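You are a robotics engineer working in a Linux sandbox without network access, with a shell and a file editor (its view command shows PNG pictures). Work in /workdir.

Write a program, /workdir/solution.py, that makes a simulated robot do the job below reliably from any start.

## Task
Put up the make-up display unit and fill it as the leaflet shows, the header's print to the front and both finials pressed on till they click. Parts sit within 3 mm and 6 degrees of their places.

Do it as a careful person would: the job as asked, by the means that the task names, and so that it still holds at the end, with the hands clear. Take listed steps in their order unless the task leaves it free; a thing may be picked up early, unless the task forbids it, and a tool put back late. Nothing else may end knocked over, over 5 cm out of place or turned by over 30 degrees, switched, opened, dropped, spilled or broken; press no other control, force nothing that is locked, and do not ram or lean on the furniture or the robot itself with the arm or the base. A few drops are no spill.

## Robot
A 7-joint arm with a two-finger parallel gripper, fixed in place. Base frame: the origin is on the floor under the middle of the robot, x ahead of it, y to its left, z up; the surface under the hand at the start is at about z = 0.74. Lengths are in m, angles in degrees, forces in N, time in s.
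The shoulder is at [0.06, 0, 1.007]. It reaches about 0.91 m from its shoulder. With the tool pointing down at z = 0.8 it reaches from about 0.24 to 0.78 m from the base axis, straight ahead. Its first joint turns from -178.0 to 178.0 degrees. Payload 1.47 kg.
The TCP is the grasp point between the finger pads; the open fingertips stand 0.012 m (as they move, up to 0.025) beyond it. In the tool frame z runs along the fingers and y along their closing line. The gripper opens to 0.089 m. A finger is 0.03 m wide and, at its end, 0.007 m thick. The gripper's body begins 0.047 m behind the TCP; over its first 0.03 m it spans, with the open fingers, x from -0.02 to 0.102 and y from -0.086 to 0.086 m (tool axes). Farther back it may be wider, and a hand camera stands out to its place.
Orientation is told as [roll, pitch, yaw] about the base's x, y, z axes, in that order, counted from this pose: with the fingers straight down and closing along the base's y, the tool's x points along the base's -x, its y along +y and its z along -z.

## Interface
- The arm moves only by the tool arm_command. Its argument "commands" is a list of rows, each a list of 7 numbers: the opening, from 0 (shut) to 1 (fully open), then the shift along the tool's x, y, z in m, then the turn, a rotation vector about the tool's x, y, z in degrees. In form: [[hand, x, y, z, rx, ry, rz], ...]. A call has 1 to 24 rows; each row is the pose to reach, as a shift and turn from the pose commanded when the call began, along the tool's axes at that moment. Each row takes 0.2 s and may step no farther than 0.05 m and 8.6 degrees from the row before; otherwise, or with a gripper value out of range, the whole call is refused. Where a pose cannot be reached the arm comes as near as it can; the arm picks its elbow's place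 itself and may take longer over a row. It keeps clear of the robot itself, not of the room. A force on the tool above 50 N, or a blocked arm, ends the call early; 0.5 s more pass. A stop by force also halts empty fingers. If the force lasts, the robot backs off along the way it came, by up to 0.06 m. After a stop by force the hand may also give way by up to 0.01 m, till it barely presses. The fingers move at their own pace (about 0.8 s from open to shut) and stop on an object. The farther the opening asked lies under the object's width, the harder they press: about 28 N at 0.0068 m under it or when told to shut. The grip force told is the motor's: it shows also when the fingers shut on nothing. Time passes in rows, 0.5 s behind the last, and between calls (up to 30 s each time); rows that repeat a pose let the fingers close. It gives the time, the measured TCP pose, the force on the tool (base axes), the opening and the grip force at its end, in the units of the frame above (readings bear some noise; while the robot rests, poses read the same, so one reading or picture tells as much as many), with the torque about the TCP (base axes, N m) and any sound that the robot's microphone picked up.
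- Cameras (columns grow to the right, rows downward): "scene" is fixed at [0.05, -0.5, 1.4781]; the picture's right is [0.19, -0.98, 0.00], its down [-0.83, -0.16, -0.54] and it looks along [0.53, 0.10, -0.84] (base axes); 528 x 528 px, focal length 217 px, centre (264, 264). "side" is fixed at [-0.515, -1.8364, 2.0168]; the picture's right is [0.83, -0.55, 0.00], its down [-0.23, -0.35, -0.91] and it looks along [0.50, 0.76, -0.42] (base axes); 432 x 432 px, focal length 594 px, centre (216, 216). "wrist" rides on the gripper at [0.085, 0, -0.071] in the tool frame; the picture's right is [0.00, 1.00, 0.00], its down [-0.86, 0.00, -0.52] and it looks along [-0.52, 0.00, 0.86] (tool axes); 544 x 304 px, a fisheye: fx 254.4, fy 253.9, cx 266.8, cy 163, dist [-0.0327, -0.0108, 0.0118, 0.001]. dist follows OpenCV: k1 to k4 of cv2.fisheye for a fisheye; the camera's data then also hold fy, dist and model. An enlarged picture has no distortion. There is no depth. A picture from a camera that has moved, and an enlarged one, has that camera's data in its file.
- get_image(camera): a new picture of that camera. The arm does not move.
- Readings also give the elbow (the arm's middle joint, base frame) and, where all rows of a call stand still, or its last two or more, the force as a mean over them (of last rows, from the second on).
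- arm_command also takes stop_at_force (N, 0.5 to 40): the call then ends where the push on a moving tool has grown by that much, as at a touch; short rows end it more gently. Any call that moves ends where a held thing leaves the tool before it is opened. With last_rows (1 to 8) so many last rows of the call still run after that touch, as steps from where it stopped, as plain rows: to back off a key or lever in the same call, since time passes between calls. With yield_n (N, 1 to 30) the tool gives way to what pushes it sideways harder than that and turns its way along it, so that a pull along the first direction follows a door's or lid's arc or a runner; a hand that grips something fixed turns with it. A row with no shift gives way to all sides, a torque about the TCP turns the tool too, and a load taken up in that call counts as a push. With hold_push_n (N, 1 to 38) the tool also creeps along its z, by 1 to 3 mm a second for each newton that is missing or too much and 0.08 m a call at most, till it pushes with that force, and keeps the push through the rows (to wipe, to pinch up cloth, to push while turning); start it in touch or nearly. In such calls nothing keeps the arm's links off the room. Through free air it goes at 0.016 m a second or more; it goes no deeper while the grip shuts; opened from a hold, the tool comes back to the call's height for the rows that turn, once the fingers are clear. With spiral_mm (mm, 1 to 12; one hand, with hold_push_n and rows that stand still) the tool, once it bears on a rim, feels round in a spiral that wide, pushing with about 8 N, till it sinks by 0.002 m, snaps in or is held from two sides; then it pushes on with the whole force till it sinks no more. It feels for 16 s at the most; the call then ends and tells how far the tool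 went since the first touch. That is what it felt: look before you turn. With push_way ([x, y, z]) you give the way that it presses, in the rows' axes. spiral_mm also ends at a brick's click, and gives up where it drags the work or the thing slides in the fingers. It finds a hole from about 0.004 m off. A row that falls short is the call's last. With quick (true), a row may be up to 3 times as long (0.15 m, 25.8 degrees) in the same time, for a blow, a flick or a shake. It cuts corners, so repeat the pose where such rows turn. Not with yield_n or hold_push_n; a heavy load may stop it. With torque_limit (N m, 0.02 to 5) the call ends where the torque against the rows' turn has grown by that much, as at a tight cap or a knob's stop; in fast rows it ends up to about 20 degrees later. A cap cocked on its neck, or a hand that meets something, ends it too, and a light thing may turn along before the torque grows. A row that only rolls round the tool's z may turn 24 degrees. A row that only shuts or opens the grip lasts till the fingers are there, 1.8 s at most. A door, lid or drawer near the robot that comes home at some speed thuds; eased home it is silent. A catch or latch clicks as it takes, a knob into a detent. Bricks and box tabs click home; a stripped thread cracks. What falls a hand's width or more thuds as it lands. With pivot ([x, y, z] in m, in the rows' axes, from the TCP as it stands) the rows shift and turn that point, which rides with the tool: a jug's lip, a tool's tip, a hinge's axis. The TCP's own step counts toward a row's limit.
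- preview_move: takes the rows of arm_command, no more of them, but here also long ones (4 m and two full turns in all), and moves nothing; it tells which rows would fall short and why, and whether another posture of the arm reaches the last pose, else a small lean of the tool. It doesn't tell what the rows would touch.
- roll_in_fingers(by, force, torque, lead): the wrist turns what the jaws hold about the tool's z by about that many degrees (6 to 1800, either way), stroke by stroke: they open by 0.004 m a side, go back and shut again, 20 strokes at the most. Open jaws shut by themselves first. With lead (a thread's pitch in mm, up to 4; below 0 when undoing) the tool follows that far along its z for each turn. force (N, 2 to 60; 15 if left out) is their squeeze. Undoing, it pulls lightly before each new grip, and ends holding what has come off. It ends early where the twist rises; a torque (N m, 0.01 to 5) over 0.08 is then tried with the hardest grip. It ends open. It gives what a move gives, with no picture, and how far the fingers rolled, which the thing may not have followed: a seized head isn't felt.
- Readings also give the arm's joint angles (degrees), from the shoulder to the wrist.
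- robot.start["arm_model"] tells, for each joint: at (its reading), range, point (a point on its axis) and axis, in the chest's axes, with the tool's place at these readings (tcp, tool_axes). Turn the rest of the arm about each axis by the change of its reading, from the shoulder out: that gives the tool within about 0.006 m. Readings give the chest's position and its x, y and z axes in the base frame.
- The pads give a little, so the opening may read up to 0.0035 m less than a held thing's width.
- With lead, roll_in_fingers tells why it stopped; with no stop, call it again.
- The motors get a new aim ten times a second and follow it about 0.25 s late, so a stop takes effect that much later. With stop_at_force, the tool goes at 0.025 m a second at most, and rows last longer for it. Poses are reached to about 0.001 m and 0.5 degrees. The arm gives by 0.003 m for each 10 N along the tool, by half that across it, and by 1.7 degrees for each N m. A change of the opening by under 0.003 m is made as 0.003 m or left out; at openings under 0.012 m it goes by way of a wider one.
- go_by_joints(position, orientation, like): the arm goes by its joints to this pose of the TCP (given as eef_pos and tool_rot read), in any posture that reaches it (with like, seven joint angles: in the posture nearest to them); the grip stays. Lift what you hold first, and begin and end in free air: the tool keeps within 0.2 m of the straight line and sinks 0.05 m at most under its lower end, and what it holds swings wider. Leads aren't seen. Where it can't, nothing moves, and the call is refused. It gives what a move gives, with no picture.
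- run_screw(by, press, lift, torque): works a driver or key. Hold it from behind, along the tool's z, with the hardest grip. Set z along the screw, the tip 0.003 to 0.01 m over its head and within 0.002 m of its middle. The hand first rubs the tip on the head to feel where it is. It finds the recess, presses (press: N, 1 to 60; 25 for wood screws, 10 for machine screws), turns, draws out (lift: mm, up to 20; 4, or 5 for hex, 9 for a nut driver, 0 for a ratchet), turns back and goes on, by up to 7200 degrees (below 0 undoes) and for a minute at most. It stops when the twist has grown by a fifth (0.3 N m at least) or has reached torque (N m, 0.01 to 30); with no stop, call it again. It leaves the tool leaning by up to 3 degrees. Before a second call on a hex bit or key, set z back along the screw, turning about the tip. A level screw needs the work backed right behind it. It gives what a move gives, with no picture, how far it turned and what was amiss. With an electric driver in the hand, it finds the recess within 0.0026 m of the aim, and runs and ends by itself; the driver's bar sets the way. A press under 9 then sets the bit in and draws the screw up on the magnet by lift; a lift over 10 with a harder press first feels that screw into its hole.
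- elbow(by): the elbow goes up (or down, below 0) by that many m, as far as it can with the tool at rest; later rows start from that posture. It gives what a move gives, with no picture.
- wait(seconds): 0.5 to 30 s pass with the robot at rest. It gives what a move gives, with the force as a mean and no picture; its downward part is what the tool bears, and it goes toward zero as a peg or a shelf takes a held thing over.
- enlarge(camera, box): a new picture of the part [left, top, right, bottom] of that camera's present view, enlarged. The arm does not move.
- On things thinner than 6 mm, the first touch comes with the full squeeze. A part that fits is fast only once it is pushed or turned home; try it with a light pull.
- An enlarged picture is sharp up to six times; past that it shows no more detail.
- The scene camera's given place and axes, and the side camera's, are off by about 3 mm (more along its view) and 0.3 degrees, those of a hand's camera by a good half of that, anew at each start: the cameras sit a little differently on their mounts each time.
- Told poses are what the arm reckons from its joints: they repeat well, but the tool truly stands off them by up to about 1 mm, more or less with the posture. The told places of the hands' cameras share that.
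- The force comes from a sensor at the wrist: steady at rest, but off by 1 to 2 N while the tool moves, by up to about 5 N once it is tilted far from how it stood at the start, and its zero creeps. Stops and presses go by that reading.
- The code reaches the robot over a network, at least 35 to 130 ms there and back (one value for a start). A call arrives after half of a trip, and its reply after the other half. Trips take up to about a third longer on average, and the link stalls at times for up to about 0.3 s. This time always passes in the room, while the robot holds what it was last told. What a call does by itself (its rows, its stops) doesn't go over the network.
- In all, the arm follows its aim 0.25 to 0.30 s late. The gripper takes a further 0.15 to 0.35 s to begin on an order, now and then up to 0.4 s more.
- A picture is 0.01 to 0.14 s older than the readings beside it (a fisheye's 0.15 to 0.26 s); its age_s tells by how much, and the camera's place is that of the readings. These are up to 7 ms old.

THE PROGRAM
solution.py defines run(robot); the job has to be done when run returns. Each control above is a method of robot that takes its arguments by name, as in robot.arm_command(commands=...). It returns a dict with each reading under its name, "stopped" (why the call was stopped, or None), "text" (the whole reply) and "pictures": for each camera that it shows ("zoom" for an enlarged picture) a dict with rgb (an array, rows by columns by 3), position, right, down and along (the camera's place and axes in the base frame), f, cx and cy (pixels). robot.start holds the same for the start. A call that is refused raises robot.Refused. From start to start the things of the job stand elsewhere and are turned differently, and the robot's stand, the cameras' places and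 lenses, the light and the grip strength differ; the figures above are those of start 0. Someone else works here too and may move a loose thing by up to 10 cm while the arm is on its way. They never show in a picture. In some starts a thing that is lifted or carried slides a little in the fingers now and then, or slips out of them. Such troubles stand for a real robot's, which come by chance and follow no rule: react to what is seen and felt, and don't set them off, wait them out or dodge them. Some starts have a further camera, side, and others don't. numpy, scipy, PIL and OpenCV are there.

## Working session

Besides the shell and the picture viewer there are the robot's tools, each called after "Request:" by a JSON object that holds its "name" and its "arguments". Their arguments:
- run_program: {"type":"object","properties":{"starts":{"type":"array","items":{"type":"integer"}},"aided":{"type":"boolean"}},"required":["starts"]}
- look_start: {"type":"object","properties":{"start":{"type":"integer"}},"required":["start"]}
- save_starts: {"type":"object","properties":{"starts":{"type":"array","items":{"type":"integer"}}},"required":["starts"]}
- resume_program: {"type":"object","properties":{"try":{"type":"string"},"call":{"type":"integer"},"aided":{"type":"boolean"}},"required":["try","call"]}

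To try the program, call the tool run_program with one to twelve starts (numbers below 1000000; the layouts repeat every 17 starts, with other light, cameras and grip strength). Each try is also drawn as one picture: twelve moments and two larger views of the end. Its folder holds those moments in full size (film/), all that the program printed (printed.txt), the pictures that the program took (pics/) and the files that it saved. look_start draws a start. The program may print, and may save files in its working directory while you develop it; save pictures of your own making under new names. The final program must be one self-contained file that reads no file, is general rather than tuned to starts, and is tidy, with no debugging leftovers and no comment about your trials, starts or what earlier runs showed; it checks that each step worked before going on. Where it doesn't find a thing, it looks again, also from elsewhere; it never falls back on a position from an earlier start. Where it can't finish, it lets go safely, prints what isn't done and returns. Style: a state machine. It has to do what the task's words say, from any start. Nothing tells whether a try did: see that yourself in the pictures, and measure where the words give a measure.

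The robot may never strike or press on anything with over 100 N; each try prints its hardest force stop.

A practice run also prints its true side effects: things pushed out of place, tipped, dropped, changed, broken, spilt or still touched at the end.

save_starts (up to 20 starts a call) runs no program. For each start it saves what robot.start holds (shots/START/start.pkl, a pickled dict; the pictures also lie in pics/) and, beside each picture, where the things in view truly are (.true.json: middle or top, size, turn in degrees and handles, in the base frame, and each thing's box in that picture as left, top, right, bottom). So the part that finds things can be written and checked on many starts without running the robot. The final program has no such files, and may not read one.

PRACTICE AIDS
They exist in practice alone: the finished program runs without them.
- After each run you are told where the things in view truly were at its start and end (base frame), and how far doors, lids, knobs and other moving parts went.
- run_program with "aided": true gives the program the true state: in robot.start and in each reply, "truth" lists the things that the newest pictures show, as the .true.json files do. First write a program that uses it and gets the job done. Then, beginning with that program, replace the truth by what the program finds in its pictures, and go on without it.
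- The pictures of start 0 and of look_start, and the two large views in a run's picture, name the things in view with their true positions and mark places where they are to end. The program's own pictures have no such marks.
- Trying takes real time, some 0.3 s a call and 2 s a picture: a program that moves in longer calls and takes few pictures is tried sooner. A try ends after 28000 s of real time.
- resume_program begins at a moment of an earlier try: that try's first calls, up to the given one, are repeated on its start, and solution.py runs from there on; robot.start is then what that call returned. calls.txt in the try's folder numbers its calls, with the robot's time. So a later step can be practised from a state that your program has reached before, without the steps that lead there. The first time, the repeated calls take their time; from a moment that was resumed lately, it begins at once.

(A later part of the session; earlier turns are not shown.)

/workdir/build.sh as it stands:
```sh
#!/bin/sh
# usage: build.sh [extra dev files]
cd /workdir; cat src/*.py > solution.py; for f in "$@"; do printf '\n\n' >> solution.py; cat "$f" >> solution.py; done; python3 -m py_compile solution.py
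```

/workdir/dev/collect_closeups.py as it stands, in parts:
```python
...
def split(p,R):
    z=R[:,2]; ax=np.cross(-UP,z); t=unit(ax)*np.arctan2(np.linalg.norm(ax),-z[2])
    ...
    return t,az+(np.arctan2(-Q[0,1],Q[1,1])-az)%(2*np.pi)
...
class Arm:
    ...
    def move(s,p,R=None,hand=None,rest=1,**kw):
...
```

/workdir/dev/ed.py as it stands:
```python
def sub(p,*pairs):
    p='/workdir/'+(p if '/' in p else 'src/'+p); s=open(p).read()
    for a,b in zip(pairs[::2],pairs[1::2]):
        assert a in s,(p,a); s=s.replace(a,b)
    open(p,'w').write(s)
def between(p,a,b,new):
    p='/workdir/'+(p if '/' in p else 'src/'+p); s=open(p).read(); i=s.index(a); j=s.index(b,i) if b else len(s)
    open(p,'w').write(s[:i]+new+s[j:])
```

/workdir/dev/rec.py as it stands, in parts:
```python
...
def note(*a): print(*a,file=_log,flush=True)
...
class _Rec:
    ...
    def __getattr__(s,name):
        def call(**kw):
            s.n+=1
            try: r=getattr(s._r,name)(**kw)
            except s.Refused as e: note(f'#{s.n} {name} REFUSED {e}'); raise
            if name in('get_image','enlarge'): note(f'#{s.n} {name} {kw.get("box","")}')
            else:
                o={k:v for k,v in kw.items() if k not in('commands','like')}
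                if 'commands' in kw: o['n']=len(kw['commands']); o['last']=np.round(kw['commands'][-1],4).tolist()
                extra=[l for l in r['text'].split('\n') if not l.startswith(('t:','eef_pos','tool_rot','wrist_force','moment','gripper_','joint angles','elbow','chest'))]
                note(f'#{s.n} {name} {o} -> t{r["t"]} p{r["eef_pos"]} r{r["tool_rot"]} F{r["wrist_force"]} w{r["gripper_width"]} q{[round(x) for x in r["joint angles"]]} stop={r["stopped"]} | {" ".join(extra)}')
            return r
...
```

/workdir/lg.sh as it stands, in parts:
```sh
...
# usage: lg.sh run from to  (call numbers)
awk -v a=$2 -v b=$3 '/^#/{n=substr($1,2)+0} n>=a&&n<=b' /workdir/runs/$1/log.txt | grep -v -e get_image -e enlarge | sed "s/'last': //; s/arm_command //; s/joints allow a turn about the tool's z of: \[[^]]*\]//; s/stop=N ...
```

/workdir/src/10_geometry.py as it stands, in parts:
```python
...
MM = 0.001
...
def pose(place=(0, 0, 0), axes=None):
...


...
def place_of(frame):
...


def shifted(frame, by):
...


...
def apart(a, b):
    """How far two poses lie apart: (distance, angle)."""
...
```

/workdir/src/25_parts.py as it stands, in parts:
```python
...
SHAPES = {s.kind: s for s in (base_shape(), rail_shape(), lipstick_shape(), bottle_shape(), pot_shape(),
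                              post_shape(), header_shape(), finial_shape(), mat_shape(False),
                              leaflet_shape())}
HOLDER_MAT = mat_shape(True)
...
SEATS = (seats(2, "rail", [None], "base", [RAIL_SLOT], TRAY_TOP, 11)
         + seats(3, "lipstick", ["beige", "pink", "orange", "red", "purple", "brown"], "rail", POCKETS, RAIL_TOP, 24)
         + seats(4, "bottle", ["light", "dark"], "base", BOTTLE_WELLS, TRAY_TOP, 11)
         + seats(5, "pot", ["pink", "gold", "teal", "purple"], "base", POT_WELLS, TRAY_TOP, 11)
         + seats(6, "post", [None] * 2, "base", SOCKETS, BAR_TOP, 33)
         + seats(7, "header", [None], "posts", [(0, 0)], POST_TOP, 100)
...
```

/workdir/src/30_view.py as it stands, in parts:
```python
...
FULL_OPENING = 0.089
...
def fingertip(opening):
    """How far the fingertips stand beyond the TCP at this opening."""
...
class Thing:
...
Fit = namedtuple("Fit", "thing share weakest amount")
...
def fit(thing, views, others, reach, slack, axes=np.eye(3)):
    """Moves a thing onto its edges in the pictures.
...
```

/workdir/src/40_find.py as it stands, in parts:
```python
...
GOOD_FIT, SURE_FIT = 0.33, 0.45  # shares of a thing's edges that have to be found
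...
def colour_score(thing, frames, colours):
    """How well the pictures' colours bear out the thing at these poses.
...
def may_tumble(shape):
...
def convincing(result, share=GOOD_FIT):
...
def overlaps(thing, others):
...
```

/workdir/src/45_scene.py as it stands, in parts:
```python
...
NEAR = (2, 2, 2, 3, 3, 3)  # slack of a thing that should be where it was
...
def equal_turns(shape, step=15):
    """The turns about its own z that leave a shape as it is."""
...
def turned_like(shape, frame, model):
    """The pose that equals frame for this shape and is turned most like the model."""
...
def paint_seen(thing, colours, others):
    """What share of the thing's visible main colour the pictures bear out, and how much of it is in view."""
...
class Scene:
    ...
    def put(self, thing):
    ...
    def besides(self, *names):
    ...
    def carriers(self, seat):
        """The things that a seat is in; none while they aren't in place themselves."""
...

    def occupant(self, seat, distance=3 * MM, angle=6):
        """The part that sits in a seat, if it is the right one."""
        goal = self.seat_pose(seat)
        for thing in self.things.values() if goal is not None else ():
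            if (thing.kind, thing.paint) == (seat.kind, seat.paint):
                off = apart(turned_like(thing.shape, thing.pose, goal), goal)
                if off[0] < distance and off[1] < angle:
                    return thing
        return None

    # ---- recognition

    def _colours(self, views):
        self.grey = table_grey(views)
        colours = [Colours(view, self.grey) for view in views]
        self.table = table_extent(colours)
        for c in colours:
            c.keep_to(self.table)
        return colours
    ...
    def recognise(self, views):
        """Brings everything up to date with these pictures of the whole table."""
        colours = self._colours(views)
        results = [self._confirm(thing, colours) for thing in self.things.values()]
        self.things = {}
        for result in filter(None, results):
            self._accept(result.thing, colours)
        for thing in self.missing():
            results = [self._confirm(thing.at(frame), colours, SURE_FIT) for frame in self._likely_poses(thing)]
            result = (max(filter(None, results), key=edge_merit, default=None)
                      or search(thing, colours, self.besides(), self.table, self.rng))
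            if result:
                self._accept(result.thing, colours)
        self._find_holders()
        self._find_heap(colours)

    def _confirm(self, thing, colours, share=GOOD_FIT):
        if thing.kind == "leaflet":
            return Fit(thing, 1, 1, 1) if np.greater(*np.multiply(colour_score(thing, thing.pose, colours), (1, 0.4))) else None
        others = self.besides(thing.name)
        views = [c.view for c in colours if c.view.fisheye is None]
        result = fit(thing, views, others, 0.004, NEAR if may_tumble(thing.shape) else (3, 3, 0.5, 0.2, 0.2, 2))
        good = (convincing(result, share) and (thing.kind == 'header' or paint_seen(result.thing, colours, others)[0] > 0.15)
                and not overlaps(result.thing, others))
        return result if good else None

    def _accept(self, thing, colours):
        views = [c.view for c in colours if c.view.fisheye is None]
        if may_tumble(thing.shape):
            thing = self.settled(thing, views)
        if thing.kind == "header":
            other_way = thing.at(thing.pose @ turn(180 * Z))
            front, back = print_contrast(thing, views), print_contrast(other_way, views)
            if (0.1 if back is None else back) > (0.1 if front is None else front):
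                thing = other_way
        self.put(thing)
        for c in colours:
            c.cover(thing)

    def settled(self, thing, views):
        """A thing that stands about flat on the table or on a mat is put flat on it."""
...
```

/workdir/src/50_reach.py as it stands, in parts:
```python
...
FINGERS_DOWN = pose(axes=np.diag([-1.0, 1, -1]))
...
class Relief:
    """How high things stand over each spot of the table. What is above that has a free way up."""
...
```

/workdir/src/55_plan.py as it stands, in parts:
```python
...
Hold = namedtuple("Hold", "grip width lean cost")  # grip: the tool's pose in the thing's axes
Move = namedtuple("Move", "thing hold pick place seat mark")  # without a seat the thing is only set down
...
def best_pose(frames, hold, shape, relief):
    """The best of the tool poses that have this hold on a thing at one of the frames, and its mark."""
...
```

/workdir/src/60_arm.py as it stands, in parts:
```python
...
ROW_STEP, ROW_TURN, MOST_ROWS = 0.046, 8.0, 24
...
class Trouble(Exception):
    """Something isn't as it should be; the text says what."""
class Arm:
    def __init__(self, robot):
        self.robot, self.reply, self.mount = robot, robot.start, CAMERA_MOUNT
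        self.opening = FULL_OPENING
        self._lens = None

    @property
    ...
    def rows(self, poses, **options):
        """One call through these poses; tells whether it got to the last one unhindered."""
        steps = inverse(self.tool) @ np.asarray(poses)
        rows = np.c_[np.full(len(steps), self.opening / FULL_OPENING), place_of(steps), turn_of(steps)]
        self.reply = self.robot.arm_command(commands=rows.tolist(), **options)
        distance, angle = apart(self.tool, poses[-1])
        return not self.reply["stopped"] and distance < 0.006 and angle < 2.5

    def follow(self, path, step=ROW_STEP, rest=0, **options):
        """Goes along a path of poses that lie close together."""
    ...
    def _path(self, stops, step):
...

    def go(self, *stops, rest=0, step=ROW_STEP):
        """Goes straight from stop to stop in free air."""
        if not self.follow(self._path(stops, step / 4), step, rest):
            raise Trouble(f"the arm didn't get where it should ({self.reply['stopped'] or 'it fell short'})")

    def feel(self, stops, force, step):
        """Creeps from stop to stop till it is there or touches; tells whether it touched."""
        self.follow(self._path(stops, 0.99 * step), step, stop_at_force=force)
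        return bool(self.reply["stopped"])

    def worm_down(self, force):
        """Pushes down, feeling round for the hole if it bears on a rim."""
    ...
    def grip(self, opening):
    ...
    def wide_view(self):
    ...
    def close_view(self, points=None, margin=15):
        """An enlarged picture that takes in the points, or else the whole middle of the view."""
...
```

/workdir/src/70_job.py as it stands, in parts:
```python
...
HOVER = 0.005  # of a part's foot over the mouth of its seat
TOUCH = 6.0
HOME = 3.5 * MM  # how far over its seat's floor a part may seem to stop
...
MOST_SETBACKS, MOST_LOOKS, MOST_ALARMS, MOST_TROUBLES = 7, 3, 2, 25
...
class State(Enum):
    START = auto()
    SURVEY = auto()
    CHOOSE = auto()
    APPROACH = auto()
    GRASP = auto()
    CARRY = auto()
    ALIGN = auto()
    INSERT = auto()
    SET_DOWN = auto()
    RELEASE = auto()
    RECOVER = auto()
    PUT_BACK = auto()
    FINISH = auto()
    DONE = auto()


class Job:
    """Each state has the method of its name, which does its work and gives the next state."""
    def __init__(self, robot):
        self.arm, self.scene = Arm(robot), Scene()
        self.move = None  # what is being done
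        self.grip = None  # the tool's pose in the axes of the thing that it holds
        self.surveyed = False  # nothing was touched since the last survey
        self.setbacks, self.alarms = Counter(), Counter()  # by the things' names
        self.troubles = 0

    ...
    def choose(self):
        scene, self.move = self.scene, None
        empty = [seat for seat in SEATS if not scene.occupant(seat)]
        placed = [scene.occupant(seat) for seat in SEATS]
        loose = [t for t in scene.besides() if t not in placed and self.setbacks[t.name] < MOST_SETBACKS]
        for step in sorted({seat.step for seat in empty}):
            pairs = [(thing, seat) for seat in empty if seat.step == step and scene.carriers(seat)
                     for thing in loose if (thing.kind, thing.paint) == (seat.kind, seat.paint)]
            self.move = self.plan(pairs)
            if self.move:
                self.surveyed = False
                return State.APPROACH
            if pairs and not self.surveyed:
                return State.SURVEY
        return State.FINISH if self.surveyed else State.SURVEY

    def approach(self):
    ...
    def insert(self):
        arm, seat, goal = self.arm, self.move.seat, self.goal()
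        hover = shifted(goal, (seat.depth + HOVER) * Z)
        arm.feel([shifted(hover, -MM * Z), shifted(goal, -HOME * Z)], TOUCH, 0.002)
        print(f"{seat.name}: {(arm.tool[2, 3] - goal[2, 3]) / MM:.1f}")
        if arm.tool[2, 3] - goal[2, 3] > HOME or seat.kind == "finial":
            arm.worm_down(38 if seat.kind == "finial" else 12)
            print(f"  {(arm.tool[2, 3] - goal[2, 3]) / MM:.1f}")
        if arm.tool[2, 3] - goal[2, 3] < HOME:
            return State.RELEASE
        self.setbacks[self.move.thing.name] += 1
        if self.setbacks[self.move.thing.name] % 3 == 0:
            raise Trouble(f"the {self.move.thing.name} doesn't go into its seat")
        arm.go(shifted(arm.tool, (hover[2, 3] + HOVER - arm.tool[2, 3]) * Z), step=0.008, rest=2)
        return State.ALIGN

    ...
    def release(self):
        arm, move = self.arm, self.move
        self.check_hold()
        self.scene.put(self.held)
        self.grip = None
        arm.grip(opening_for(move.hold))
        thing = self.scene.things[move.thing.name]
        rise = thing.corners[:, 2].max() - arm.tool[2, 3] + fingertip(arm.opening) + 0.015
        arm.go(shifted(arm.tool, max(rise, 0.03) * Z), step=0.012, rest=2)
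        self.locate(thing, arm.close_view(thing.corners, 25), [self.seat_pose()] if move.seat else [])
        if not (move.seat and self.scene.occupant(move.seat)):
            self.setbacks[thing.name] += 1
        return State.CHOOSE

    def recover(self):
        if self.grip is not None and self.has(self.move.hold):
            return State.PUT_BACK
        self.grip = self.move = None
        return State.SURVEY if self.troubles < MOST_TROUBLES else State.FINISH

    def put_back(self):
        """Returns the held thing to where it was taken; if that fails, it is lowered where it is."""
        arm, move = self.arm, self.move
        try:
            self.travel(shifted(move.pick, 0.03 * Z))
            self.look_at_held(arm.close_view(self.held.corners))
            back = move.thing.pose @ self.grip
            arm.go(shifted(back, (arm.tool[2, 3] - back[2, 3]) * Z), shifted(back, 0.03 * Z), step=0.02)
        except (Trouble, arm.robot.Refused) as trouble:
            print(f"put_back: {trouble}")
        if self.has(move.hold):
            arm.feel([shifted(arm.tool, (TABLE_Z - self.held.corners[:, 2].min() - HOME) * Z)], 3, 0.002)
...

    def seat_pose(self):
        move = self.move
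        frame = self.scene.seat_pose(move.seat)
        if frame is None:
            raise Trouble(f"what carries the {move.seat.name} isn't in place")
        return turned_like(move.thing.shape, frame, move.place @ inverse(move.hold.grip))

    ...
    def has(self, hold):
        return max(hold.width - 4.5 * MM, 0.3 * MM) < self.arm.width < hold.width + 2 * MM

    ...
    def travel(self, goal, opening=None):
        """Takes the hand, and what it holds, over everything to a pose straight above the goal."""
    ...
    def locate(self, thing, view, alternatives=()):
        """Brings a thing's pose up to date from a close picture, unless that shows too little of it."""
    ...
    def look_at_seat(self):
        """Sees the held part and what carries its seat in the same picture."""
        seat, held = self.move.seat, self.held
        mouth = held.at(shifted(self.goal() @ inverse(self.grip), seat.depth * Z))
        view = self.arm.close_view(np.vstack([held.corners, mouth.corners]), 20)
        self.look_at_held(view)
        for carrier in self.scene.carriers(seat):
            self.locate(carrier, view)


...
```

View /workdir/runs/015_start0/film.png

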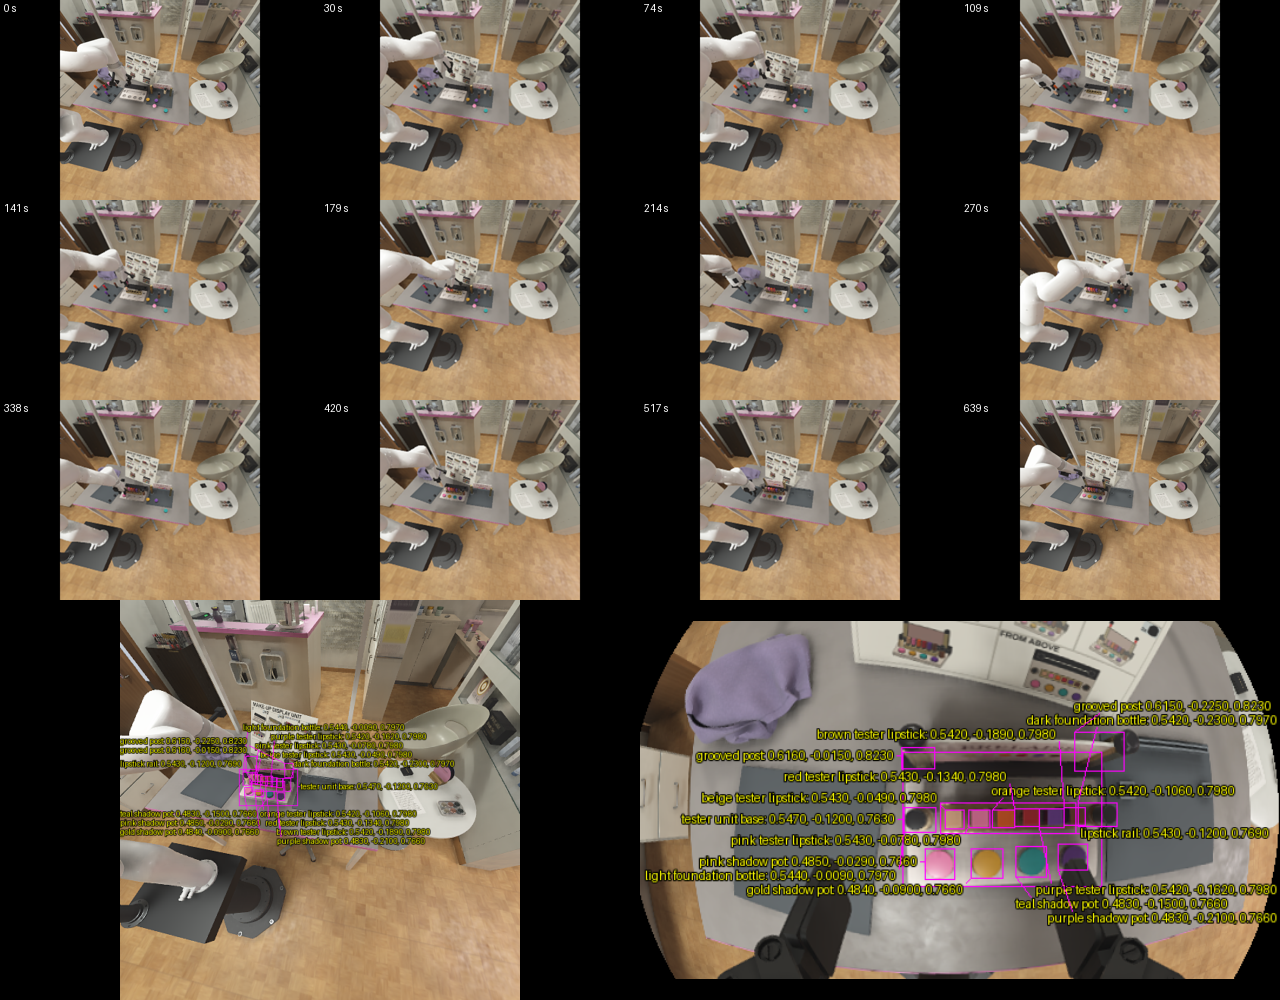

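```bash
cd /workdir && sed -n '84,103p;596,618p;634,655p' runs/015_start0/log.txt | grep -v -e get_image -e enlarge | sed "s/'last': //; s/arm_command //; s/joints allow a turn about the tool's z of: \[[^]]*\]//; s/stop=None//; s/mean force/mF/" | cut -c1-420; grep -e 'locate light' -e 'locate base' runs/015_start0/log.txt | cut -c1-120
```

```text
#53 {'n': 4, [0.0, -0.0023, 0.0025, -0.0248, 0.0, 0.0, 0.0]} -> t83.6 p[0.6163, 0.3202, 0.8109] r[5.8, -5.3, -114.4] F[-0.2, 0.1, -1.7] w0.036 q[8, 50, 36, 77, -39, 66, -14]  | 
#54 elbow {'by': 0.2} -> t84.8 p[0.6164, 0.3202, 0.8108] r[5.9, -5.2, -114.4] F[-0.1, 0.0, -1.7] w0.036 q[20, 46, 18, 78, -24, 61, -21]  | out of reach, approached as far as the arm can: row 1
#55 {'n': 23, [0.0, -0.4285, 0.112, 0.0388, 8.4618, -6.4585, 155.9426]} -> t90.1 p[0.5448, -0.1183, 0.8225] r[0.0, 0.2, 89.9] F[0.0, -0.1, -1.5] w0.036 q[-3, 17, -11, 121, 4, 42, 73]  | mF: [-0.22, 0.03, -1.79] 
== align after #56 rail
   held foot shift [0.22 0.3  0.63] turn [0.13 0.14 0.04] share 0.89/0.85/102
   locate base [ 548.  -118.8  740. ] tilt 0.0 yaw -90.3 moved [-0.1 -0.   0. ] share 0.93/0.94/121
#58 {'n': 4, [0.0, -0.0002, 0.0005, 0.0143, -0.0002, -0.0003, 0.1352]} -> t91.8 p[0.544, -0.1181, 0.8083] r[0.0, 0.3, 89.9] F[-0.3, 0.1, -1.6] w0.036 q[-3, 19, -11, 122, 5, 40, 73]  | mF: [-0.29, 0.1, -1.72] 
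   held foot shift [ 0.28 -0.02  0.04] turn [0.06 0.13 0.05] share 0.91/0.86/102
   locate base [ 548.2 -118.9  740. ] tilt 0.1 yaw -90.3 moved [ 0.2 -0.  -0. ] share 0.91/0.92/105
== insert after #59 rail
#60 {'stop_at_force': 6.0, 'n': 11, [0.0, -0.0004, -0.0005, 0.0196, 0.0, -0.0003, 0.0754]} -> t94.1 p[0.5455, -0.118, 0.8015] r[0.0, 0.1, 89.5] F[-0.6, -0.2, 0.3] w0.036 q[-3, 20, -10, 121, 6, 39, 73] stop=stopped in row 7: the force on the tool changed by as much as was asked; the commanded pose now lies on the row's line, as far along as the tool got |  stopped in row 7: the force on the tool changed by as much as 
#61 {'hold_push_n': 12, 'spiral_mm': 3, 'push_way': [-0.001745328365898309, -0.0, 0.9999984769132877], 'n': 4, [0.0, 0.0, 0.0, 0.0, 0.0, 0.0, 0.0]} -> t100.3 p[0.5429, -0.1187, 0.7916] r[0.9, 0.5, 89.9] F[-0.7, 0.1, 0.5] w0.0352 q[-3, 21, -11, 121, 5, 39, 73] stop=stopped in row 4: it sank and bears again, or is held from two sides; the commanded pose is now the measured one | mF: [-0.53, 1.51, 5.43]  the tool went s
== release after #61 rail
#62 {'n': 1, [0.4944, 0.0, 0.0, 0.0, 0.0, 0.0, 0.0]} -> t101.5 p[0.5428, -0.1187, 0.7916] r[0.9, 0.5, 89.9] F[-0.3, 0.0, -0.1] w0.0445 q[-3, 21, -11, 121, 5, 39, 73]  | mF: [-0.4, 0.01, -0.07] 
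#63 {'n': 5, [0.4944, 0.0003, 0.0005, -0.0321, 0.0, -0.0, -0.0]} -> t103.1 p[0.543, -0.1189, 0.8238] r[0.9, 0.5, 89.9] F[-0.4, 0.1, 0.1] w0.0445 q[-3, 17, -12, 120, 4, 43, 74]  | mF: [-0.42, 0.03, -0.02] 
   locate rail [ 542.8 -119.8  752.3] tilt 0.1 yaw 89.5 moved [ 0.6 -0.1 -0.1] share 0.82/0.82/136
#334 {'n': 4, [0.0, 0.0, 0.0001, -0.025, 0.0, 0.0, 0.0]} -> t487.1 p[0.6498, -0.3702, 0.8651] r[0.2, -0.1, 90.6] F[-0.3, -0.2, -0.1] w0.004 q[-27, 56, -10, 50, 9, 75, 54]  | 
#335 {'n': 1, [0.0, -0.0, 0.0001, -0.017, 0.0, 0.0, -0.0]} -> t488.2 p[0.6494, -0.3701, 0.8816] r[0.2, -0.1, 90.6] F[0.0, -0.3, 0.6] w0.004 q[-27, 55, -11, 48, 9, 77, 54]  | 
#336 {'n': 11, [0.0, -0.291, 0.0309, -0.1229, 0.2006, 0.1062, 0.8032]} -> t491.0 p[0.6155, -0.0794, 1.0051] r[0.0, 0.3, 90.0] F[-0.4, -0.4, 0.0] w0.004 q[-1, 17, -8, 89, 2, 74, 80]  | mF: [-0.44, -0.24, -0.09] 
== align after #337 header
   held foot shift [ 0.04 -0.01 -0.07] turn [-0.01  0.05  0.05] share 0.93/0.93/48
   locate left post [616.6 -13.1 752.5] tilt 0.1 yaw -90.5 moved [0.5 2.  0. ] share 0.76/0.73/47
   locate right post [ 615.7 -224.9  752.2] tilt 0.1 yaw -90.3 moved [ 0.5 -0.3  0. ] share 0.69/0.69/19
#339 {'n': 4, [0.0, -0.0006, -0.0007, 0.0212, 0.0146, -0.3411, 0.1099]} -> t492.8 p[0.6166, -0.0791, 0.9832] r[0.1, -0.3, 90.0] F[-0.1, -0.1, 0.0] w0.004 q[-1, 18, -8, 92, 3, 71, 80]  | mF: [-0.14, -0.19, -0.05] 
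   held foot shift [ 0.05 -0.   -0.05] turn [-0.    0.06  0.01] share 0.93/0.93/48
   locate left post [616.5 -13.5 752.5] tilt 0.1 yaw -90.5 moved [ 0.1 -0.3  0. ] share 0.78/0.77/30
   locate right post [ 615.7 -224.9  752.2] tilt 0.1 yaw -90.3 moved [0. 0. 0.] share 0.68/0.68/7
== insert after #340 header
#341 {'stop_at_force': 6.0, 'n': 24, [0.0, 0.0006, -0.0, 0.0451, 0.0003, 0.0001, 0.1549]} -> t498.4 p[0.6162, -0.0796, 0.9381] r[0.1, -0.3, 89.5] F[-0.3, -0.4, 0.1] w0.004 q[-1, 19, -8, 97, 3, 64, 80]  | 
#342 {'stop_at_force': 6.0, 'n': 24, [0.0, 0.0001, -0.0004, 0.0469, -0.0023, 0.0009, -0.3451]} -> t503.8 p[0.6166, -0.0795, 0.8916] r[0.1, -0.3, 90.0] F[-0.5, -0.2, 0.0] w0.004 q[-1, 22, -8, 101, 4, 57, 79]  | 
#343 {'stop_at_force': 6.0, 'n': 8, [0.0, 0.0001, 0.0, 0.0161, 0.0003, 0.0001, 0.1549]} -> t506.0 p[0.6168, -0.0794, 0.8774] r[0.1, -0.1, 89.9] F[-1.1, 0.1, 4.3] w0.004 q[-1, 23, -8, 102, 4, 55, 79]  | 
== release after #343 header
#344 {'n': 1, [0.1685, 0.0, 0.0, 0.0, 0.0, 0.0, 0.0]} -> t507.2 p[0.6169, -0.0794, 0.8753] r[0.1, -0.1, 89.9] F[0.0, -0.2, 0.6] w0.0147 q[-1, 23, -8, 102, 4, 55, 79]  | mF: [-0.42, -0.09, 1.69] 
#345 {'n': 7, [0.1685, -0.0001, 0.0001, -0.0506, 0.0, 0.0, 0.0]} -> t509.3 p[0.6169, -0.0797, 0.9259] r[0.1, -0.1, 89.9] F[0.0, -0.1, 0.5] w0.0147 q[-1, 20, -8, 98, 3, 62, 80]  | mF: [-0.04, -0.15, 0.52] 
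   locate header [ 616.5 -119.5  785.9] tilt 0.0 yaw -90.2 moved [-0.2 -0.   0. ] share 0.96/0.96/84
#355 {'n': 1, [0.0, -0.0, 0.0, -0.0, 0.0, 0.0, 0.0]} -> t520.3 p[0.4746, 0.0791, 0.7759] r[-0.1, -0.1, -161.9] F[0.1, -0.3, 0.6] w0.0248 q[6, 12, 5, 139, -2, 30, -6]  | mF: [0.07, -0.25, 0.6] 
== carry after #355 left finial
#356 {'n': 4, [0.0, -0.0, -0.0, -0.025, -0.0, 0.0, 0.0]} -> t521.7 p[0.475, 0.0794, 0.8012] r[-0.1, -0.1, -161.9] F[-0.2, -0.3, 0.3] w0.0248 q[6, 8, 5, 138, -1, 34, -6]  | 
#357 {'n': 8, [0.0, 0.1054, 0.132, -0.1376, -0.0656, 0.0092, 18.5603]} -> t524.0 p[0.6163, -0.0143, 0.938] r[-0.3, -0.1, 179.4] F[-0.2, -0.2, 0.4] w0.0248 q[-1, 18, -1, 99, 1, 63, -1]  | mF: [0.09, -0.26, 0.48] 
   watch low: orange lipstick 0.23/0.55 e0.59/37; red lipstick 0.28/0.54 e0.61/34; header 0.00/0.73 e0.82/92
== align after #358 left finial
   held foot shift [ 0.   -0.05  0.24] turn [ 0.06  0.12 -0.  ] share 0.52/0.52/19
   locate left post [615.7 -15.  752.4] tilt 0.0 yaw -91.0 moved [-0.9 -1.5 -0.1] share 0.91/0.91/56
#360 {'n': 3, [0.0, -0.0008, 0.0009, 0.0116, -0.0006, 0.0002, -0.1405]} -> t525.6 p[0.6152, -0.0153, 0.9263] r[-0.3, -0.1, 179.4] F[0.0, -0.2, 0.4] w0.0248 q[-1, 18, -1, 100, 1, 62, -2]  | mF: [-0.05, -0.22, 0.26] 
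   held foot shift [-0.05 -0.03  0.13] turn [ 0.04  0.1  -0.  ] share 0.49/0.49/19
   locate left post [616.  -15.  752.3] tilt 0.0 yaw -90.2 moved [ 0.3  0.  -0.1] share 0.89/0.90/32
== insert after #361 left finial
#362 {'stop_at_force': 6.0, 'n': 8, [0.0, 0.0006, -0.0001, 0.0145, -0.0008, 0.0003, -0.1408]} -> t528.2 p[0.6164, -0.0153, 0.9175] r[-0.3, -0.1, 179.4] F[0.0, -0.2, 1.2] w0.0248 q[-1, 19, -1, 101, 1, 60, -2] stop=stopped in row 8: the force on the tool changed by as much as was asked; the commanded pose now lies on the row's line, as far along as the tool got |  stopped in row 8: the force on the tool changed by as m
#363 {'hold_push_n': 38, 'spiral_mm': 3, 'push_way': [0.001745328365898309, 0.005235955856592641, 0.9999847691815926], 'n': 4, [0.0, 0.0, 0.0, 0.0, 0.0, 0.0, 0.0]} -> t545.4 p[0.6151, -0.0152, 0.9174] r[-0.1, 0.6, 179.3] F[0.5, -0.2, 8.9] w0.0248 q[-1, 18, -1, 102, 0, 59, -1]  | mF: [-0.47, -0.09, 8.31]  the tool went since the first touch: [-0.0021, -0.0003, -0.0001]
== release after #363 left finial
#364 {'n': 1, [0.3764, 0.0, 0.0, 0.0, 0.0, 0.0, 0.0]} -> t547.1 p[0.615, -0.0152, 0.9174] r[-0.1, 0.6, 179.3] F[-0.1, 0.0, 0.5] w0.0339 q[-1, 18, -1, 102, 0, 59, -1]  | mF: [-0.04, -0.04, 0.92] 
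#365 {'n': 5, [0.3764, 0.0003, -0.0001, -0.0319, -0.0, -0.0, 0.0]} -> t548.7 p[0.6127, -0.0156, 0.9438] r[0.0, 0.1, 179.8] F[-0.1, -0.2, 0.4] w0.0339 q[-1, 17, -1, 99, 0, 64, -2]  | mF: [-0.22, -0.2, 0.55] 
!! TROUBLE the arm didn't get where it should (it fell short)
== recover after #365 left finial
   locate base [ 548.  -118.8  740. ] tilt 0.0 yaw -90.3 moved [-0.1 -0.   0. ] share 0.93/0.94/121
   locate base [ 548.2 -118.9  740. ] tilt 0.1 yaw -90.3 moved [ 0.2 -0.  -0. ] share 0.91/0.92/105
   locate light bottle [ 614.3 -452.   748.2] tilt 0.2 yaw 45.3 moved [-0.7  0.2  0.2] share 0.90/0.88/82
   locate base [ 548.2 -120.   739.9] tilt 0.0 yaw -90.1 moved [-0.  -1.2 -0.1] share 0.88/0.86/65
   locate base [ 548.1 -119.4  739.7] tilt 0.1 yaw -90.2 moved [-0.1  0.6 -0.2] share 0.77/0.78/30
   locate light bottle [545.1  -9.5 753.4] tilt 0.1 yaw -150.4 moved [ 0.2 -0.2 -0. ] share 0.84/0.84/75
   locate base [ 547.1 -119.7  739.5] tilt 0.1 yaw -90.2 moved [-1.  -0.3 -0.2] share 0.82/0.78/208
   locate base [ 547.1 -119.4  739.4] tilt 0.1 yaw -90.1 moved [-0.   0.3 -0. ] share 0.82/0.72/86
   locate base [ 547.5 -119.4  739.5] tilt 0.0 yaw -90.3 moved [ 0.5 -0.   0.1] share 0.77/0.79/14
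   locate base [ 547.5 -119.3  739.5] tilt 0.0 yaw -90.3 moved [-0.1  0.1 -0. ] share 0.65/0.65/8
   locate base [ 547.1 -119.6  739.5] tilt 0.0 yaw -90.4 moved [-0.4 -0.3 -0. ] share 0.77/0.79/16
   locate base [ 547.1 -119.6  739.5] tilt 0.0 yaw -90.4 moved [0. 0. 0.] share 0.00/0.00/0
   locate base [ 547.7 -119.5  739.6] tilt 0.1 yaw -90.3 moved [0.6 0.1 0.1] share 0.78/0.78/29
   locate base [ 547.2 -119.5  739.7] tilt 0.0 yaw -90.1 moved [-0.4  0.1  0.1] share 0.70/0.70/17
   locate base [ 546.7 -118.7  739.7] tilt 0.0 yaw -89.8 moved [-0.6  0.7 -0. ] share 0.76/0.76/14
   locate base [ 546.6 -118.9  739.6] tilt 0.0 yaw -89.8 moved [-0.1 -0.1 -0. ] share 0.66/0.66/8
   locate light bottle [544.8  -9.6 753.3] tilt 0.0 yaw -150.4 moved [-0.3 -0.1 -0.2] share 0.78/0.76/70
   locate base [ 547.4 -119.9  739.6] tilt 0.0 yaw -90.2 moved [ 0.9 -1.  -0.1] share 0.89/0.84/86
   locate base [ 547.7 -119.6  739.7] tilt 0.1 yaw -90.2 moved [0.3 0.3 0.1] share 0.86/0.86/40
   locate light bottle [544.2  -9.1 753.1] tilt 0.0 yaw -164.7 moved [ 0.3  0.  -0.1] share 0.76/0.75/70
   locate base [ 547.4 -120.1  739.7] tilt 0.1 yaw -90.2 moved [-0.3 -0.4  0.1] share 0.89/0.90/70
   locate base [ 547.1 -120.1  739.8] tilt 0.0 yaw -90.4 moved [-0.3 -0.1  0. ] share 0.86/0.86/68
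   locate base [ 548.  -119.2  739.8] tilt 0.1 yaw -90.4 moved [ 0.9  0.9 -0. ] share 0.80/0.73/44
   locate base [ 547.8 -118.9  739.8] tilt 0.0 yaw -90.5 moved [-0.3  0.4 -0. ] share 0.79/0.75/43
```

```bash
cd /workdir && sed -n '46,83p' runs/015_start0/log.txt | grep -v -e get_image -e enlarge | sed "s/'last': //; s/arm_command //; s/joints allow a turn about the tool's z of: \[[^]]*\]//; s/stop=None//; s/mean force/mF/" | cut -c1-220; cp runs/015_start0/dbg/00*_rail.jpg v/ ; ls runs/015_start0/dbg | grep rail | head -3; python3 -c "
import cv2,numpy as np,glob
fs=sorted(glob.glob('runs/015_start0/dbg/*_rail.jpg'))[:2]
cv2.imwrite('v/a.png',np.hstack([cv2.resize(cv2.imread(f),(600,600)) for f in fs]))"; rm v/00*_rail.jpg
```

```text
#44 {'n': 4, [1.0, -0.0, 0.0007, -0.0902, 0.2001, 0.1999, 0.0603]} -> t47.0 p[0.5478, -0.1186, 1.02] r[0.0, 0.0, -83.7] F[-0.3, 0.2, 0.0] w0.0888 q[-56, 6, 44, 103, -5, 73, -106]  | mF: [-0.57, 0.21, 0.54] 
   mount [ 0.27 -0.22 -1.34] [0.06 0.04 0.01] cpu 28 missing []
     base [ 548.2 -118.8  740. ] tilt 0.1 yaw -90.4
     leaflet [752.8 -95.4 739.5] tilt 34.8 yaw -107.4
     first mat [506.  194.5 739.4] tilt 0.3 yaw 80.6
     second mat [ 553.8 -412.7  740.3] tilt 0.1 yaw -89.3
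     header [ 651.  -411.2  748.1] tilt 0.0 yaw -89.3
     left post [ 577.8 -311.9  748. ] tilt 0.0 yaw -89.1
     right post [ 580.2 -512.1  748. ] tilt 0.1 yaw -89.4
     rail [618.9 315.6 747.3] tilt 7.8 yaw 65.6
     pink pot [ 430.6 -374.8  745.5] tilt 18.6 yaw -24.7
     gold pot [ 484.3 -291.4  747.9] tilt 0.0 yaw 84.9
     teal pot [ 397.7 -493.2  740. ] tilt 0.0 yaw -124.8
     purple pot [ 488.4 -379.5  748. ] tilt 0.0 yaw 43.6
     light bottle [ 615.1 -452.1  748. ] tilt 0.0 yaw 45.3
     dark bottle [ 542.3 -397.7  748. ] tilt 0.0 yaw -168.3
     pink lipstick [585.4 184.  747.9] tilt 0.0 yaw 175.8
     orange lipstick [517.8 306.7 748. ] tilt 0.0 yaw -141.8
     red lipstick [539. 209. 748.] tilt 0.0 yaw 145.4
     purple lipstick [462.  142.9 748. ] tilt 0.0 yaw -38.1
     beige lipstick [443.6 259.  748. ] tilt 0.0 yaw -146.3
     brown lipstick [593.6 110.6 748. ] tilt 0.0 yaw -132.5
     left finial [474.8  78.9 748. ] tilt 0.0 yaw -87.0
     right finial [403.6  99.5 744.9] tilt 4.2 yaw 138.1
== choose after #45 
   plan rail -> rail mark 11.1 lean 0 w 0.035 grip [ 0.  0. 38.] q7 -28/77 cpu 0.4
== approach after #45 rail
#46 elbow {'by': 0.2} -> t73.6 p[0.5478, -0.1186, 1.0198] r[0.0, 0.0, -83.7] F[-0.2, 0.1, 0.0] w0.0888 q[-56, 6, 44, 103, -5, 73, -106]  | out of reach, approached as far as the arm can: row 1
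#47 {'n': 13, [0.4944, 0.431, 0.1118, 0.1476, -5.0622, -6.0339, 30.3684]} -> t76.8 p[0.612, 0.3223, 0.8716] r[6.1, -4.7, -114.4] F[-0.2, 0.1, -0.1] w0.0445 q[7, 46, 40, 76, -37, 71, -15]  | mF: [-0.07, 0.27, -0.06] 
   locate rail [618.2 315.9 747.2] tilt 7.8 yaw 65.7 moved [-0.5  0.4 -0.1] share 0.92/0.85/130
== grasp after #49 rail
#50 {'n': 3, [0.4944, 0.004, -0.0047, 0.0475, 0.1889, -0.4361, -0.1339]} -> t78.5 p[0.6125, 0.3222, 0.824] r[6.0, -4.9, -114.4] F[-0.3, 0.1, 0.0] w0.0445 q[7, 49, 38, 78, -39, 66, -13]  | 
#51 {'stop_at_force': 6.0, 'n': 9, [0.4944, 0.0033, -0.0002, 0.0389, 0.0888, -0.2373, -0.1128]} -> t80.9 p[0.616, 0.3202, 0.7855] r[6.0, -4.9, -114.4] F[-0.3, 0.1, -0.1] w0.0445 q[8, 52, 36, 78, -40, 63, -12]  | 
#52 {'n': 1, [0.0, 0.0, 0.0, 0.0, 0.0, 0.0, 0.0]} -> t82.2 p[0.617, 0.3208, 0.7859] r[5.8, -5.3, -114.3] F[0.2, 0.2, 1.8] w0.036 q[8, 53, 36, 77, -40, 64, -13]  | mF: [-0.28, 0.11, 0.61] 
== carry after #52 rail
0049_rail.jpg
0064_rail.jpg
0075_rail.jpg
```

View /workdir/v/a.png

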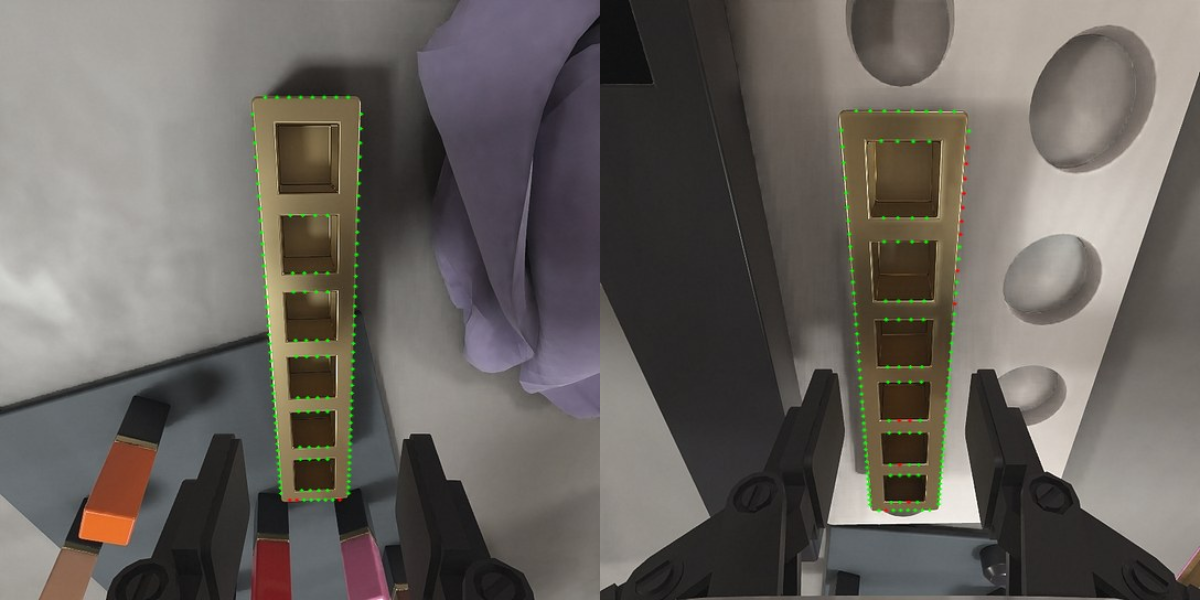

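```bash
cd /workdir && sed -n '358,366p' runs/015_start0/calls.txt | cut -c1-150; python3 - <<'E'
exec(open('dev/ed.py').read())
between('60_arm.py','    def go(self','    def feel(self','''    def go(self, *stops, rest=0, step=ROW_STEP):
        """Goes straight from stop to stop in free air."""
        there = self.follow(self._path(stops, step / 4), step, rest)
        if not (there or self.reply["stopped"]) and apart(self.tool, stops[-1])[0] < 0.02:
            there = self.follow(self._path(stops[-1:], step / 4), step, rest)
        if not there:
            raise Trouble(f"the arm didn't get where it should ({self.reply['stopped'] or 'it fell short'})")

''')
sub('60_arm.py','''        self.reply = self.robot.arm_command(commands=rows.tolist(), **options)
''','''        self.reply = self.robot.arm_command(commands=rows.tolist(), **options)
        self.clicks += "click" in self.reply["text"]
''','''        self._lens = None
''','''        self.clicks = 0  # heard so far
        self._lens = None
''')
between('45_scene.py','    def occupant(self','    # ---- recognition','''    def occupant(self, seat):
        """The part that sits in a seat, if it is the right one."""
        goal = self.seat_pose(seat)
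        for thing in self.things.values() if goal is not None else ():
            if (thing.kind, thing.paint) == (seat.kind, seat.paint):
                distance, angle = apart(turned_like(thing.shape, thing.pose, goal), goal)
                if distance < 7 * MM and angle < 8 and thing.pose[2, 3] - goal[2, 3] < 4 * MM:
                    return thing
        return None

''')
sub('45_scene.py','''        results = [self._confirm(thing, colours) for thing in self.things.values()]
        self.things = {}
        for result in filter(None, results):
            self._accept(result.thing, colours)
''','''        results = [(thing, self._confirm(thing, colours)) for thing in self.things.values()]
        self.things = {}
        for thing, result in results:
            if result and np.abs(result.thing.corners - thing.corners).max() < 2.5 * MM:
                self._keep(thing, colours)
            elif result:
                self._accept(result.thing, colours)
''','''                thing = other_way
        self.put(thing)
''','''                thing = other_way
        self._keep(thing, colours)

    def _keep(self, thing, colours):
        self.put(thing)
''')
between('45_scene.py','    def _confirm(self','    def _accept(self','''    def _confirm(self, thing, colours, share=GOOD_FIT):
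        """The fit of a thing that is about where it is thought to be, or None."""
        if thing.kind == "leaflet":
            score, seen = colour_score(thing, thing.pose, colours)
            return Fit(thing, 1, 1, 1) if score > 0.4 * seen else None
        others = self.besides(thing.name)
        views = [c.view for c in colours if c.view.fisheye is None]
        result = fit(thing, views, others, 0.004, NEAR if may_tumble(thing.shape) else (3, 3, 0.5, 0.2, 0.2, 2))
        painted = thing.kind == "header" or paint_seen(result.thing, colours, others)[0] > 0.15
        return result if painted and convincing(result, share) and not overlaps(result.thing, others) else None

''')
sub('70_job.py','''        if arm.tool[2, 3] - goal[2, 3] > HOME or seat.kind == "finial":
            arm.worm_down(38 if seat.kind == "finial" else 12)
''','''        if arm.tool[2, 3] - goal[2, 3] > HOME:
            arm.worm_down(12)
''','''        for carrier in self.scene.carriers(seat):
''','''        for carrier in self.scene.carriers(seat) if seat.kind != "header" else ():
''','''        """Sees the held part and what carries its seat in the same picture."""
''','''        """Sees the held part and what carries its seat in the same picture.

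        The posts are too far from the camera over the header to add to what is known of them.
        """
''','''    RELEASE = auto()
''','''    RELEASE = auto()
    PRESS = auto()
''','''        self.setbacks, self.alarms''','''        self.clicked = set()  # the seats whose finials are fast
        self.setbacks, self.alarms''','hold.width + 2 * MM','hold.width + 3 * MM',
'''        hover = shifted(goal, (seat.depth + HOVER) * Z)
        arm.feel(''','''        hover, clicks = shifted(goal, (seat.depth + HOVER) * Z), arm.clicks
        arm.feel(''','''        if arm.tool[2, 3] - goal[2, 3] < HOME:
''','''        if arm.clicks > clicks:
            self.clicked.add(seat.name)
        if arm.tool[2, 3] - goal[2, 3] < HOME:
''','''            self.setbacks[thing.name] += 1
        return State.CHOOSE
''','''            self.setbacks[thing.name] += 1
        return State.CHOOSE

    def press(self):
        """Presses a finial on with the tips of the shut fingers."""
        arm, (thing, _, _, tool, seat, _) = self.arm, self.move
        self.travel(shifted(tool, 0.03 * Z), FULL_OPENING / 2)
        for post in self.scene.carriers(seat):
            self.locate(post, arm.close_view(post.corners))
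        tool = shifted(tool, (place_of(self.scene.seat_pose(seat)) - place_of(tool)) * [1, 1, 0])
        arm.grip(0)
        clicks = arm.clicks
        arm.go(shifted(tool, 0.03 * Z), shifted(tool, 0.008 * Z), step=0.008)
        arm.feel([shifted(tool, -0.02 * Z)], PRESS_FORCE, 0.0012)
        arm.go(shifted(arm.tool, 0.03 * Z), step=0.008)
        if arm.clicks == clicks:
            raise Trouble(f"the {seat.name} didn't click")
        self.clicked.add(seat.name)
        return State.CHOOSE
''','''        return State.FINISH if self.surveyed else State.SURVEY
''','''        return State.FINISH if self.surveyed else State.SURVEY
''','''        empty = [seat for seat in SEATS if not scene.occupant(seat)]
''','''        for seat in self.unclicked():
            self.move = plan_pressing(scene, seat)
            if self.move and self.setbacks[self.move.thing.name] < MOST_SETBACKS:
                self.surveyed = False
                return State.PRESS
        self.move = None
        empty = [seat for seat in SEATS if not scene.occupant(seat)]
''','''        scene, self.move = self.scene, None
''','''        scene = self.scene
''','''    def seat_pose(self):
''','''    def unclicked(self):
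        return [seat for seat in SEATS
                if seat.kind == "finial" and self.scene.occupant(seat) and seat.name not in self.clicked]

    def seat_pose(self):
''','TOUCH = 6.0','TOUCH, PRESS_FORCE = 6.0, 40.0')
open('src/55_plan.py','a').write('''

def plan_pressing(scene, seat):
    """The move that sets the shut fingertips on the top of what sits in a seat."""
    thing = scene.occupant(seat)
    hold = Hold(pose((thing.shape.height + fingertip(0)) * Z) @ FINGERS_DOWN, 0.0, 0, 0)
    frames = scene.seat_pose(seat) @ equal_turns(thing.shape)
    tool, mark = best_pose(frames, hold, thing.shape, Relief(scene, thing.name))
    return Move(thing, hold, None, tool, seat, mark) if np.isfinite(mark) else None
''')
open('dev/mkresume.py','w').write('''import sys,base64,glob
run,n=sys.argv[1],int(sys.argv[2]); f=sorted(glob.glob(f'/workdir/runs/{run}/dbg/{n:04d}_{sys.argv[3]}.pkl'))[0]
open('/workdir/dev/_resume.py','w').write(f"""import base64 as _b64
_S=_pickle.loads(_b64.b64decode({base64.b64encode(open(f,'rb').read())!r}))
_init=Job.__init__
def _ji(self,robot):
    _init(self,robot); sc=self.scene; th,sc.table,sc.heap=_S['scene']; sc.grey=_S['grey']; robot.n={n}
    for n,(k,P,paint,h) in th.items(): sc.put(Thing(n,HOLDER_MAT if h else SHAPES[k],P,paint))
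    self.arm.mount,self.grip,self.arm.opening=_S['mount'],_S['grip'],_S['opening']; m=_S['move']
    if 'eef_pos' not in robot.start: self.arm.reply=robot.wait(seconds=0.5)
    if m: self.move=Move(Thing(m['thing'][0],SHAPES[m['thing'][1]],*m['thing'][2:]),Hold(*m['hold']),m['pick'],m['place'],next((s for s in SEATS if s.name==m['seat']),None),0)
    self.arm.wide_view()
Job.__init__=_ji
Job.start=lambda self: State.{sys.argv[3].upper()}
""")
''')
sub('dev/rec.py','''                note(f'#{s.n} {name} {o}''','''                if 'click' in r['text'] or 'thud' in r['text']: note('   SOUND',[l for l in r['text'].split('\\n') if 'click' in l or 'thud' in l],list(r))
                note(f'#{s.n} {name} {o}''')
E
ls runs/015_start0/dbg | grep -e 0358 -e 0361; python3 dev/mkresume.py 015_start0 361 insert && ./build.sh dev/rec.py dev/trace.py dev/_resume.py
```

```text
358 524.1 s get_image
359 524.3 s enlarge
360 525.6 s arm_command
361 525.7 s enlarge
362 528.2 s arm_command
363 545.4 s arm_command
364 547.1 s arm_command
365 548.7 s arm_command
366 549.6 s arm_command
0358_align.pkl
0361_insert.pkl
0361_left_post.jpg
```

Request:
{"name": "resume_program", "arguments": {"try": "015_start0", "call": 361, "aided": true}}

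```text
start 0: the program ran to its end; ended at 531 s after 5 calls; force stops 0; side effects: none; picture: runs/016_start0/film.png
truly, at the start (base frame, m): tester unit base middle [0.548, -0.119, 0.763], turned -90.0 degrees; lipstick rail middle [0.617, 0.318, 0.764], turned 66.0 degrees; beige tester lipstick middle [0.444, 0.26, 0.785], turned 124.0 degrees; pink tester lipstick middle [0.585, 0.185, 0.785], turned 177.0 degrees; orange tester lipstick middle [0.518, 0.307, 0.785], turned -139.0 degrees; red tester lipstick middle [0.539, 0.21, 0.785], turned -128.0 degrees; purple tester lipstick middle [0.462, 0.144, 0.785], turned 50.0 degrees; brown tester lipstick middle [0.592, 0.112, 0.785], turned 152.0 degrees; pink shadow pot middle [0.425, -0.375, 0.757], turned 96.0 degrees; gold shadow pot middle [0.483, -0.292, 0.76], turned 172.0 degrees; teal shadow pot middle [0.396, -0.493, 0.752], turned -161.0 degrees; purple shadow pot middle [0.487, -0.38, 0.76], turned -89.0 degrees; light foundation bottle middle [0.613, -0.452, 0.792], turned 150.0 degrees; dark foundation bottle middle [0.54, -0.398, 0.792], turned 50.0 degrees; grooved post middle [0.576, -0.313, 0.818], turned -89.0 degrees; grooved post middle [0.579, -0.513, 0.818], turned -89.0 degrees
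truly, at the end (base frame, m): tester unit base middle [0.547, -0.12, 0.763], turned -90.0 degrees; lipstick rail middle [0.543, -0.12, 0.769], turned -90.0 degrees; beige tester lipstick middle [0.543, -0.049, 0.798], turned 90.0 degrees; pink tester lipstick middle [0.543, -0.078, 0.798], turned 89.0 degrees; orange tester lipstick middle [0.542, -0.106, 0.798], turned 90.0 degrees; red tester lipstick middle [0.543, -0.134, 0.798], turned 90.0 degrees; purple tester lipstick middle [0.542, -0.162, 0.798], turned -90.0 degrees; brown tester lipstick middle [0.542, -0.189, 0.798], turned 0.0 degrees; pink shadow pot middle [0.485, -0.029, 0.766], turned 96.0 degrees; gold shadow pot middle [0.484, -0.09, 0.766], turned -139.0 degrees; teal shadow pot middle [0.483, -0.15, 0.766], turned 99.0 degrees; purple shadow pot middle [0.483, -0.21, 0.766], turned -43.0 degrees; light foundation bottle middle [0.544, -0.009, 0.797], turned 135.0 degrees; dark foundation bottle middle [0.542, -0.23, 0.797], turned 7.0 degrees; grooved post middle [0.616, -0.016, 0.823], turned -90.0 degrees; grooved post middle [0.615, -0.225, 0.823], turned -90.0 degrees
left finial: 2.0
EXC                                                                                                                                             ~~~~~~~^^^^^^^^
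  File "solution.py", line 1171, in posture
    z = tool[..., :3, 2]
        ~~~~^^^^^^^^^^^^
TypeError: 'NoneType' object is not subscriptable
```

```bash
cd /workdir && sed -i 's/return Move(thing, hold, None, tool, seat, mark)/return Move(thing, hold, tool, tool, seat, mark)/' src/55_plan.py && ./build.sh dev/rec.py dev/trace.py dev/_resume.py
```

```text
(no output)
```

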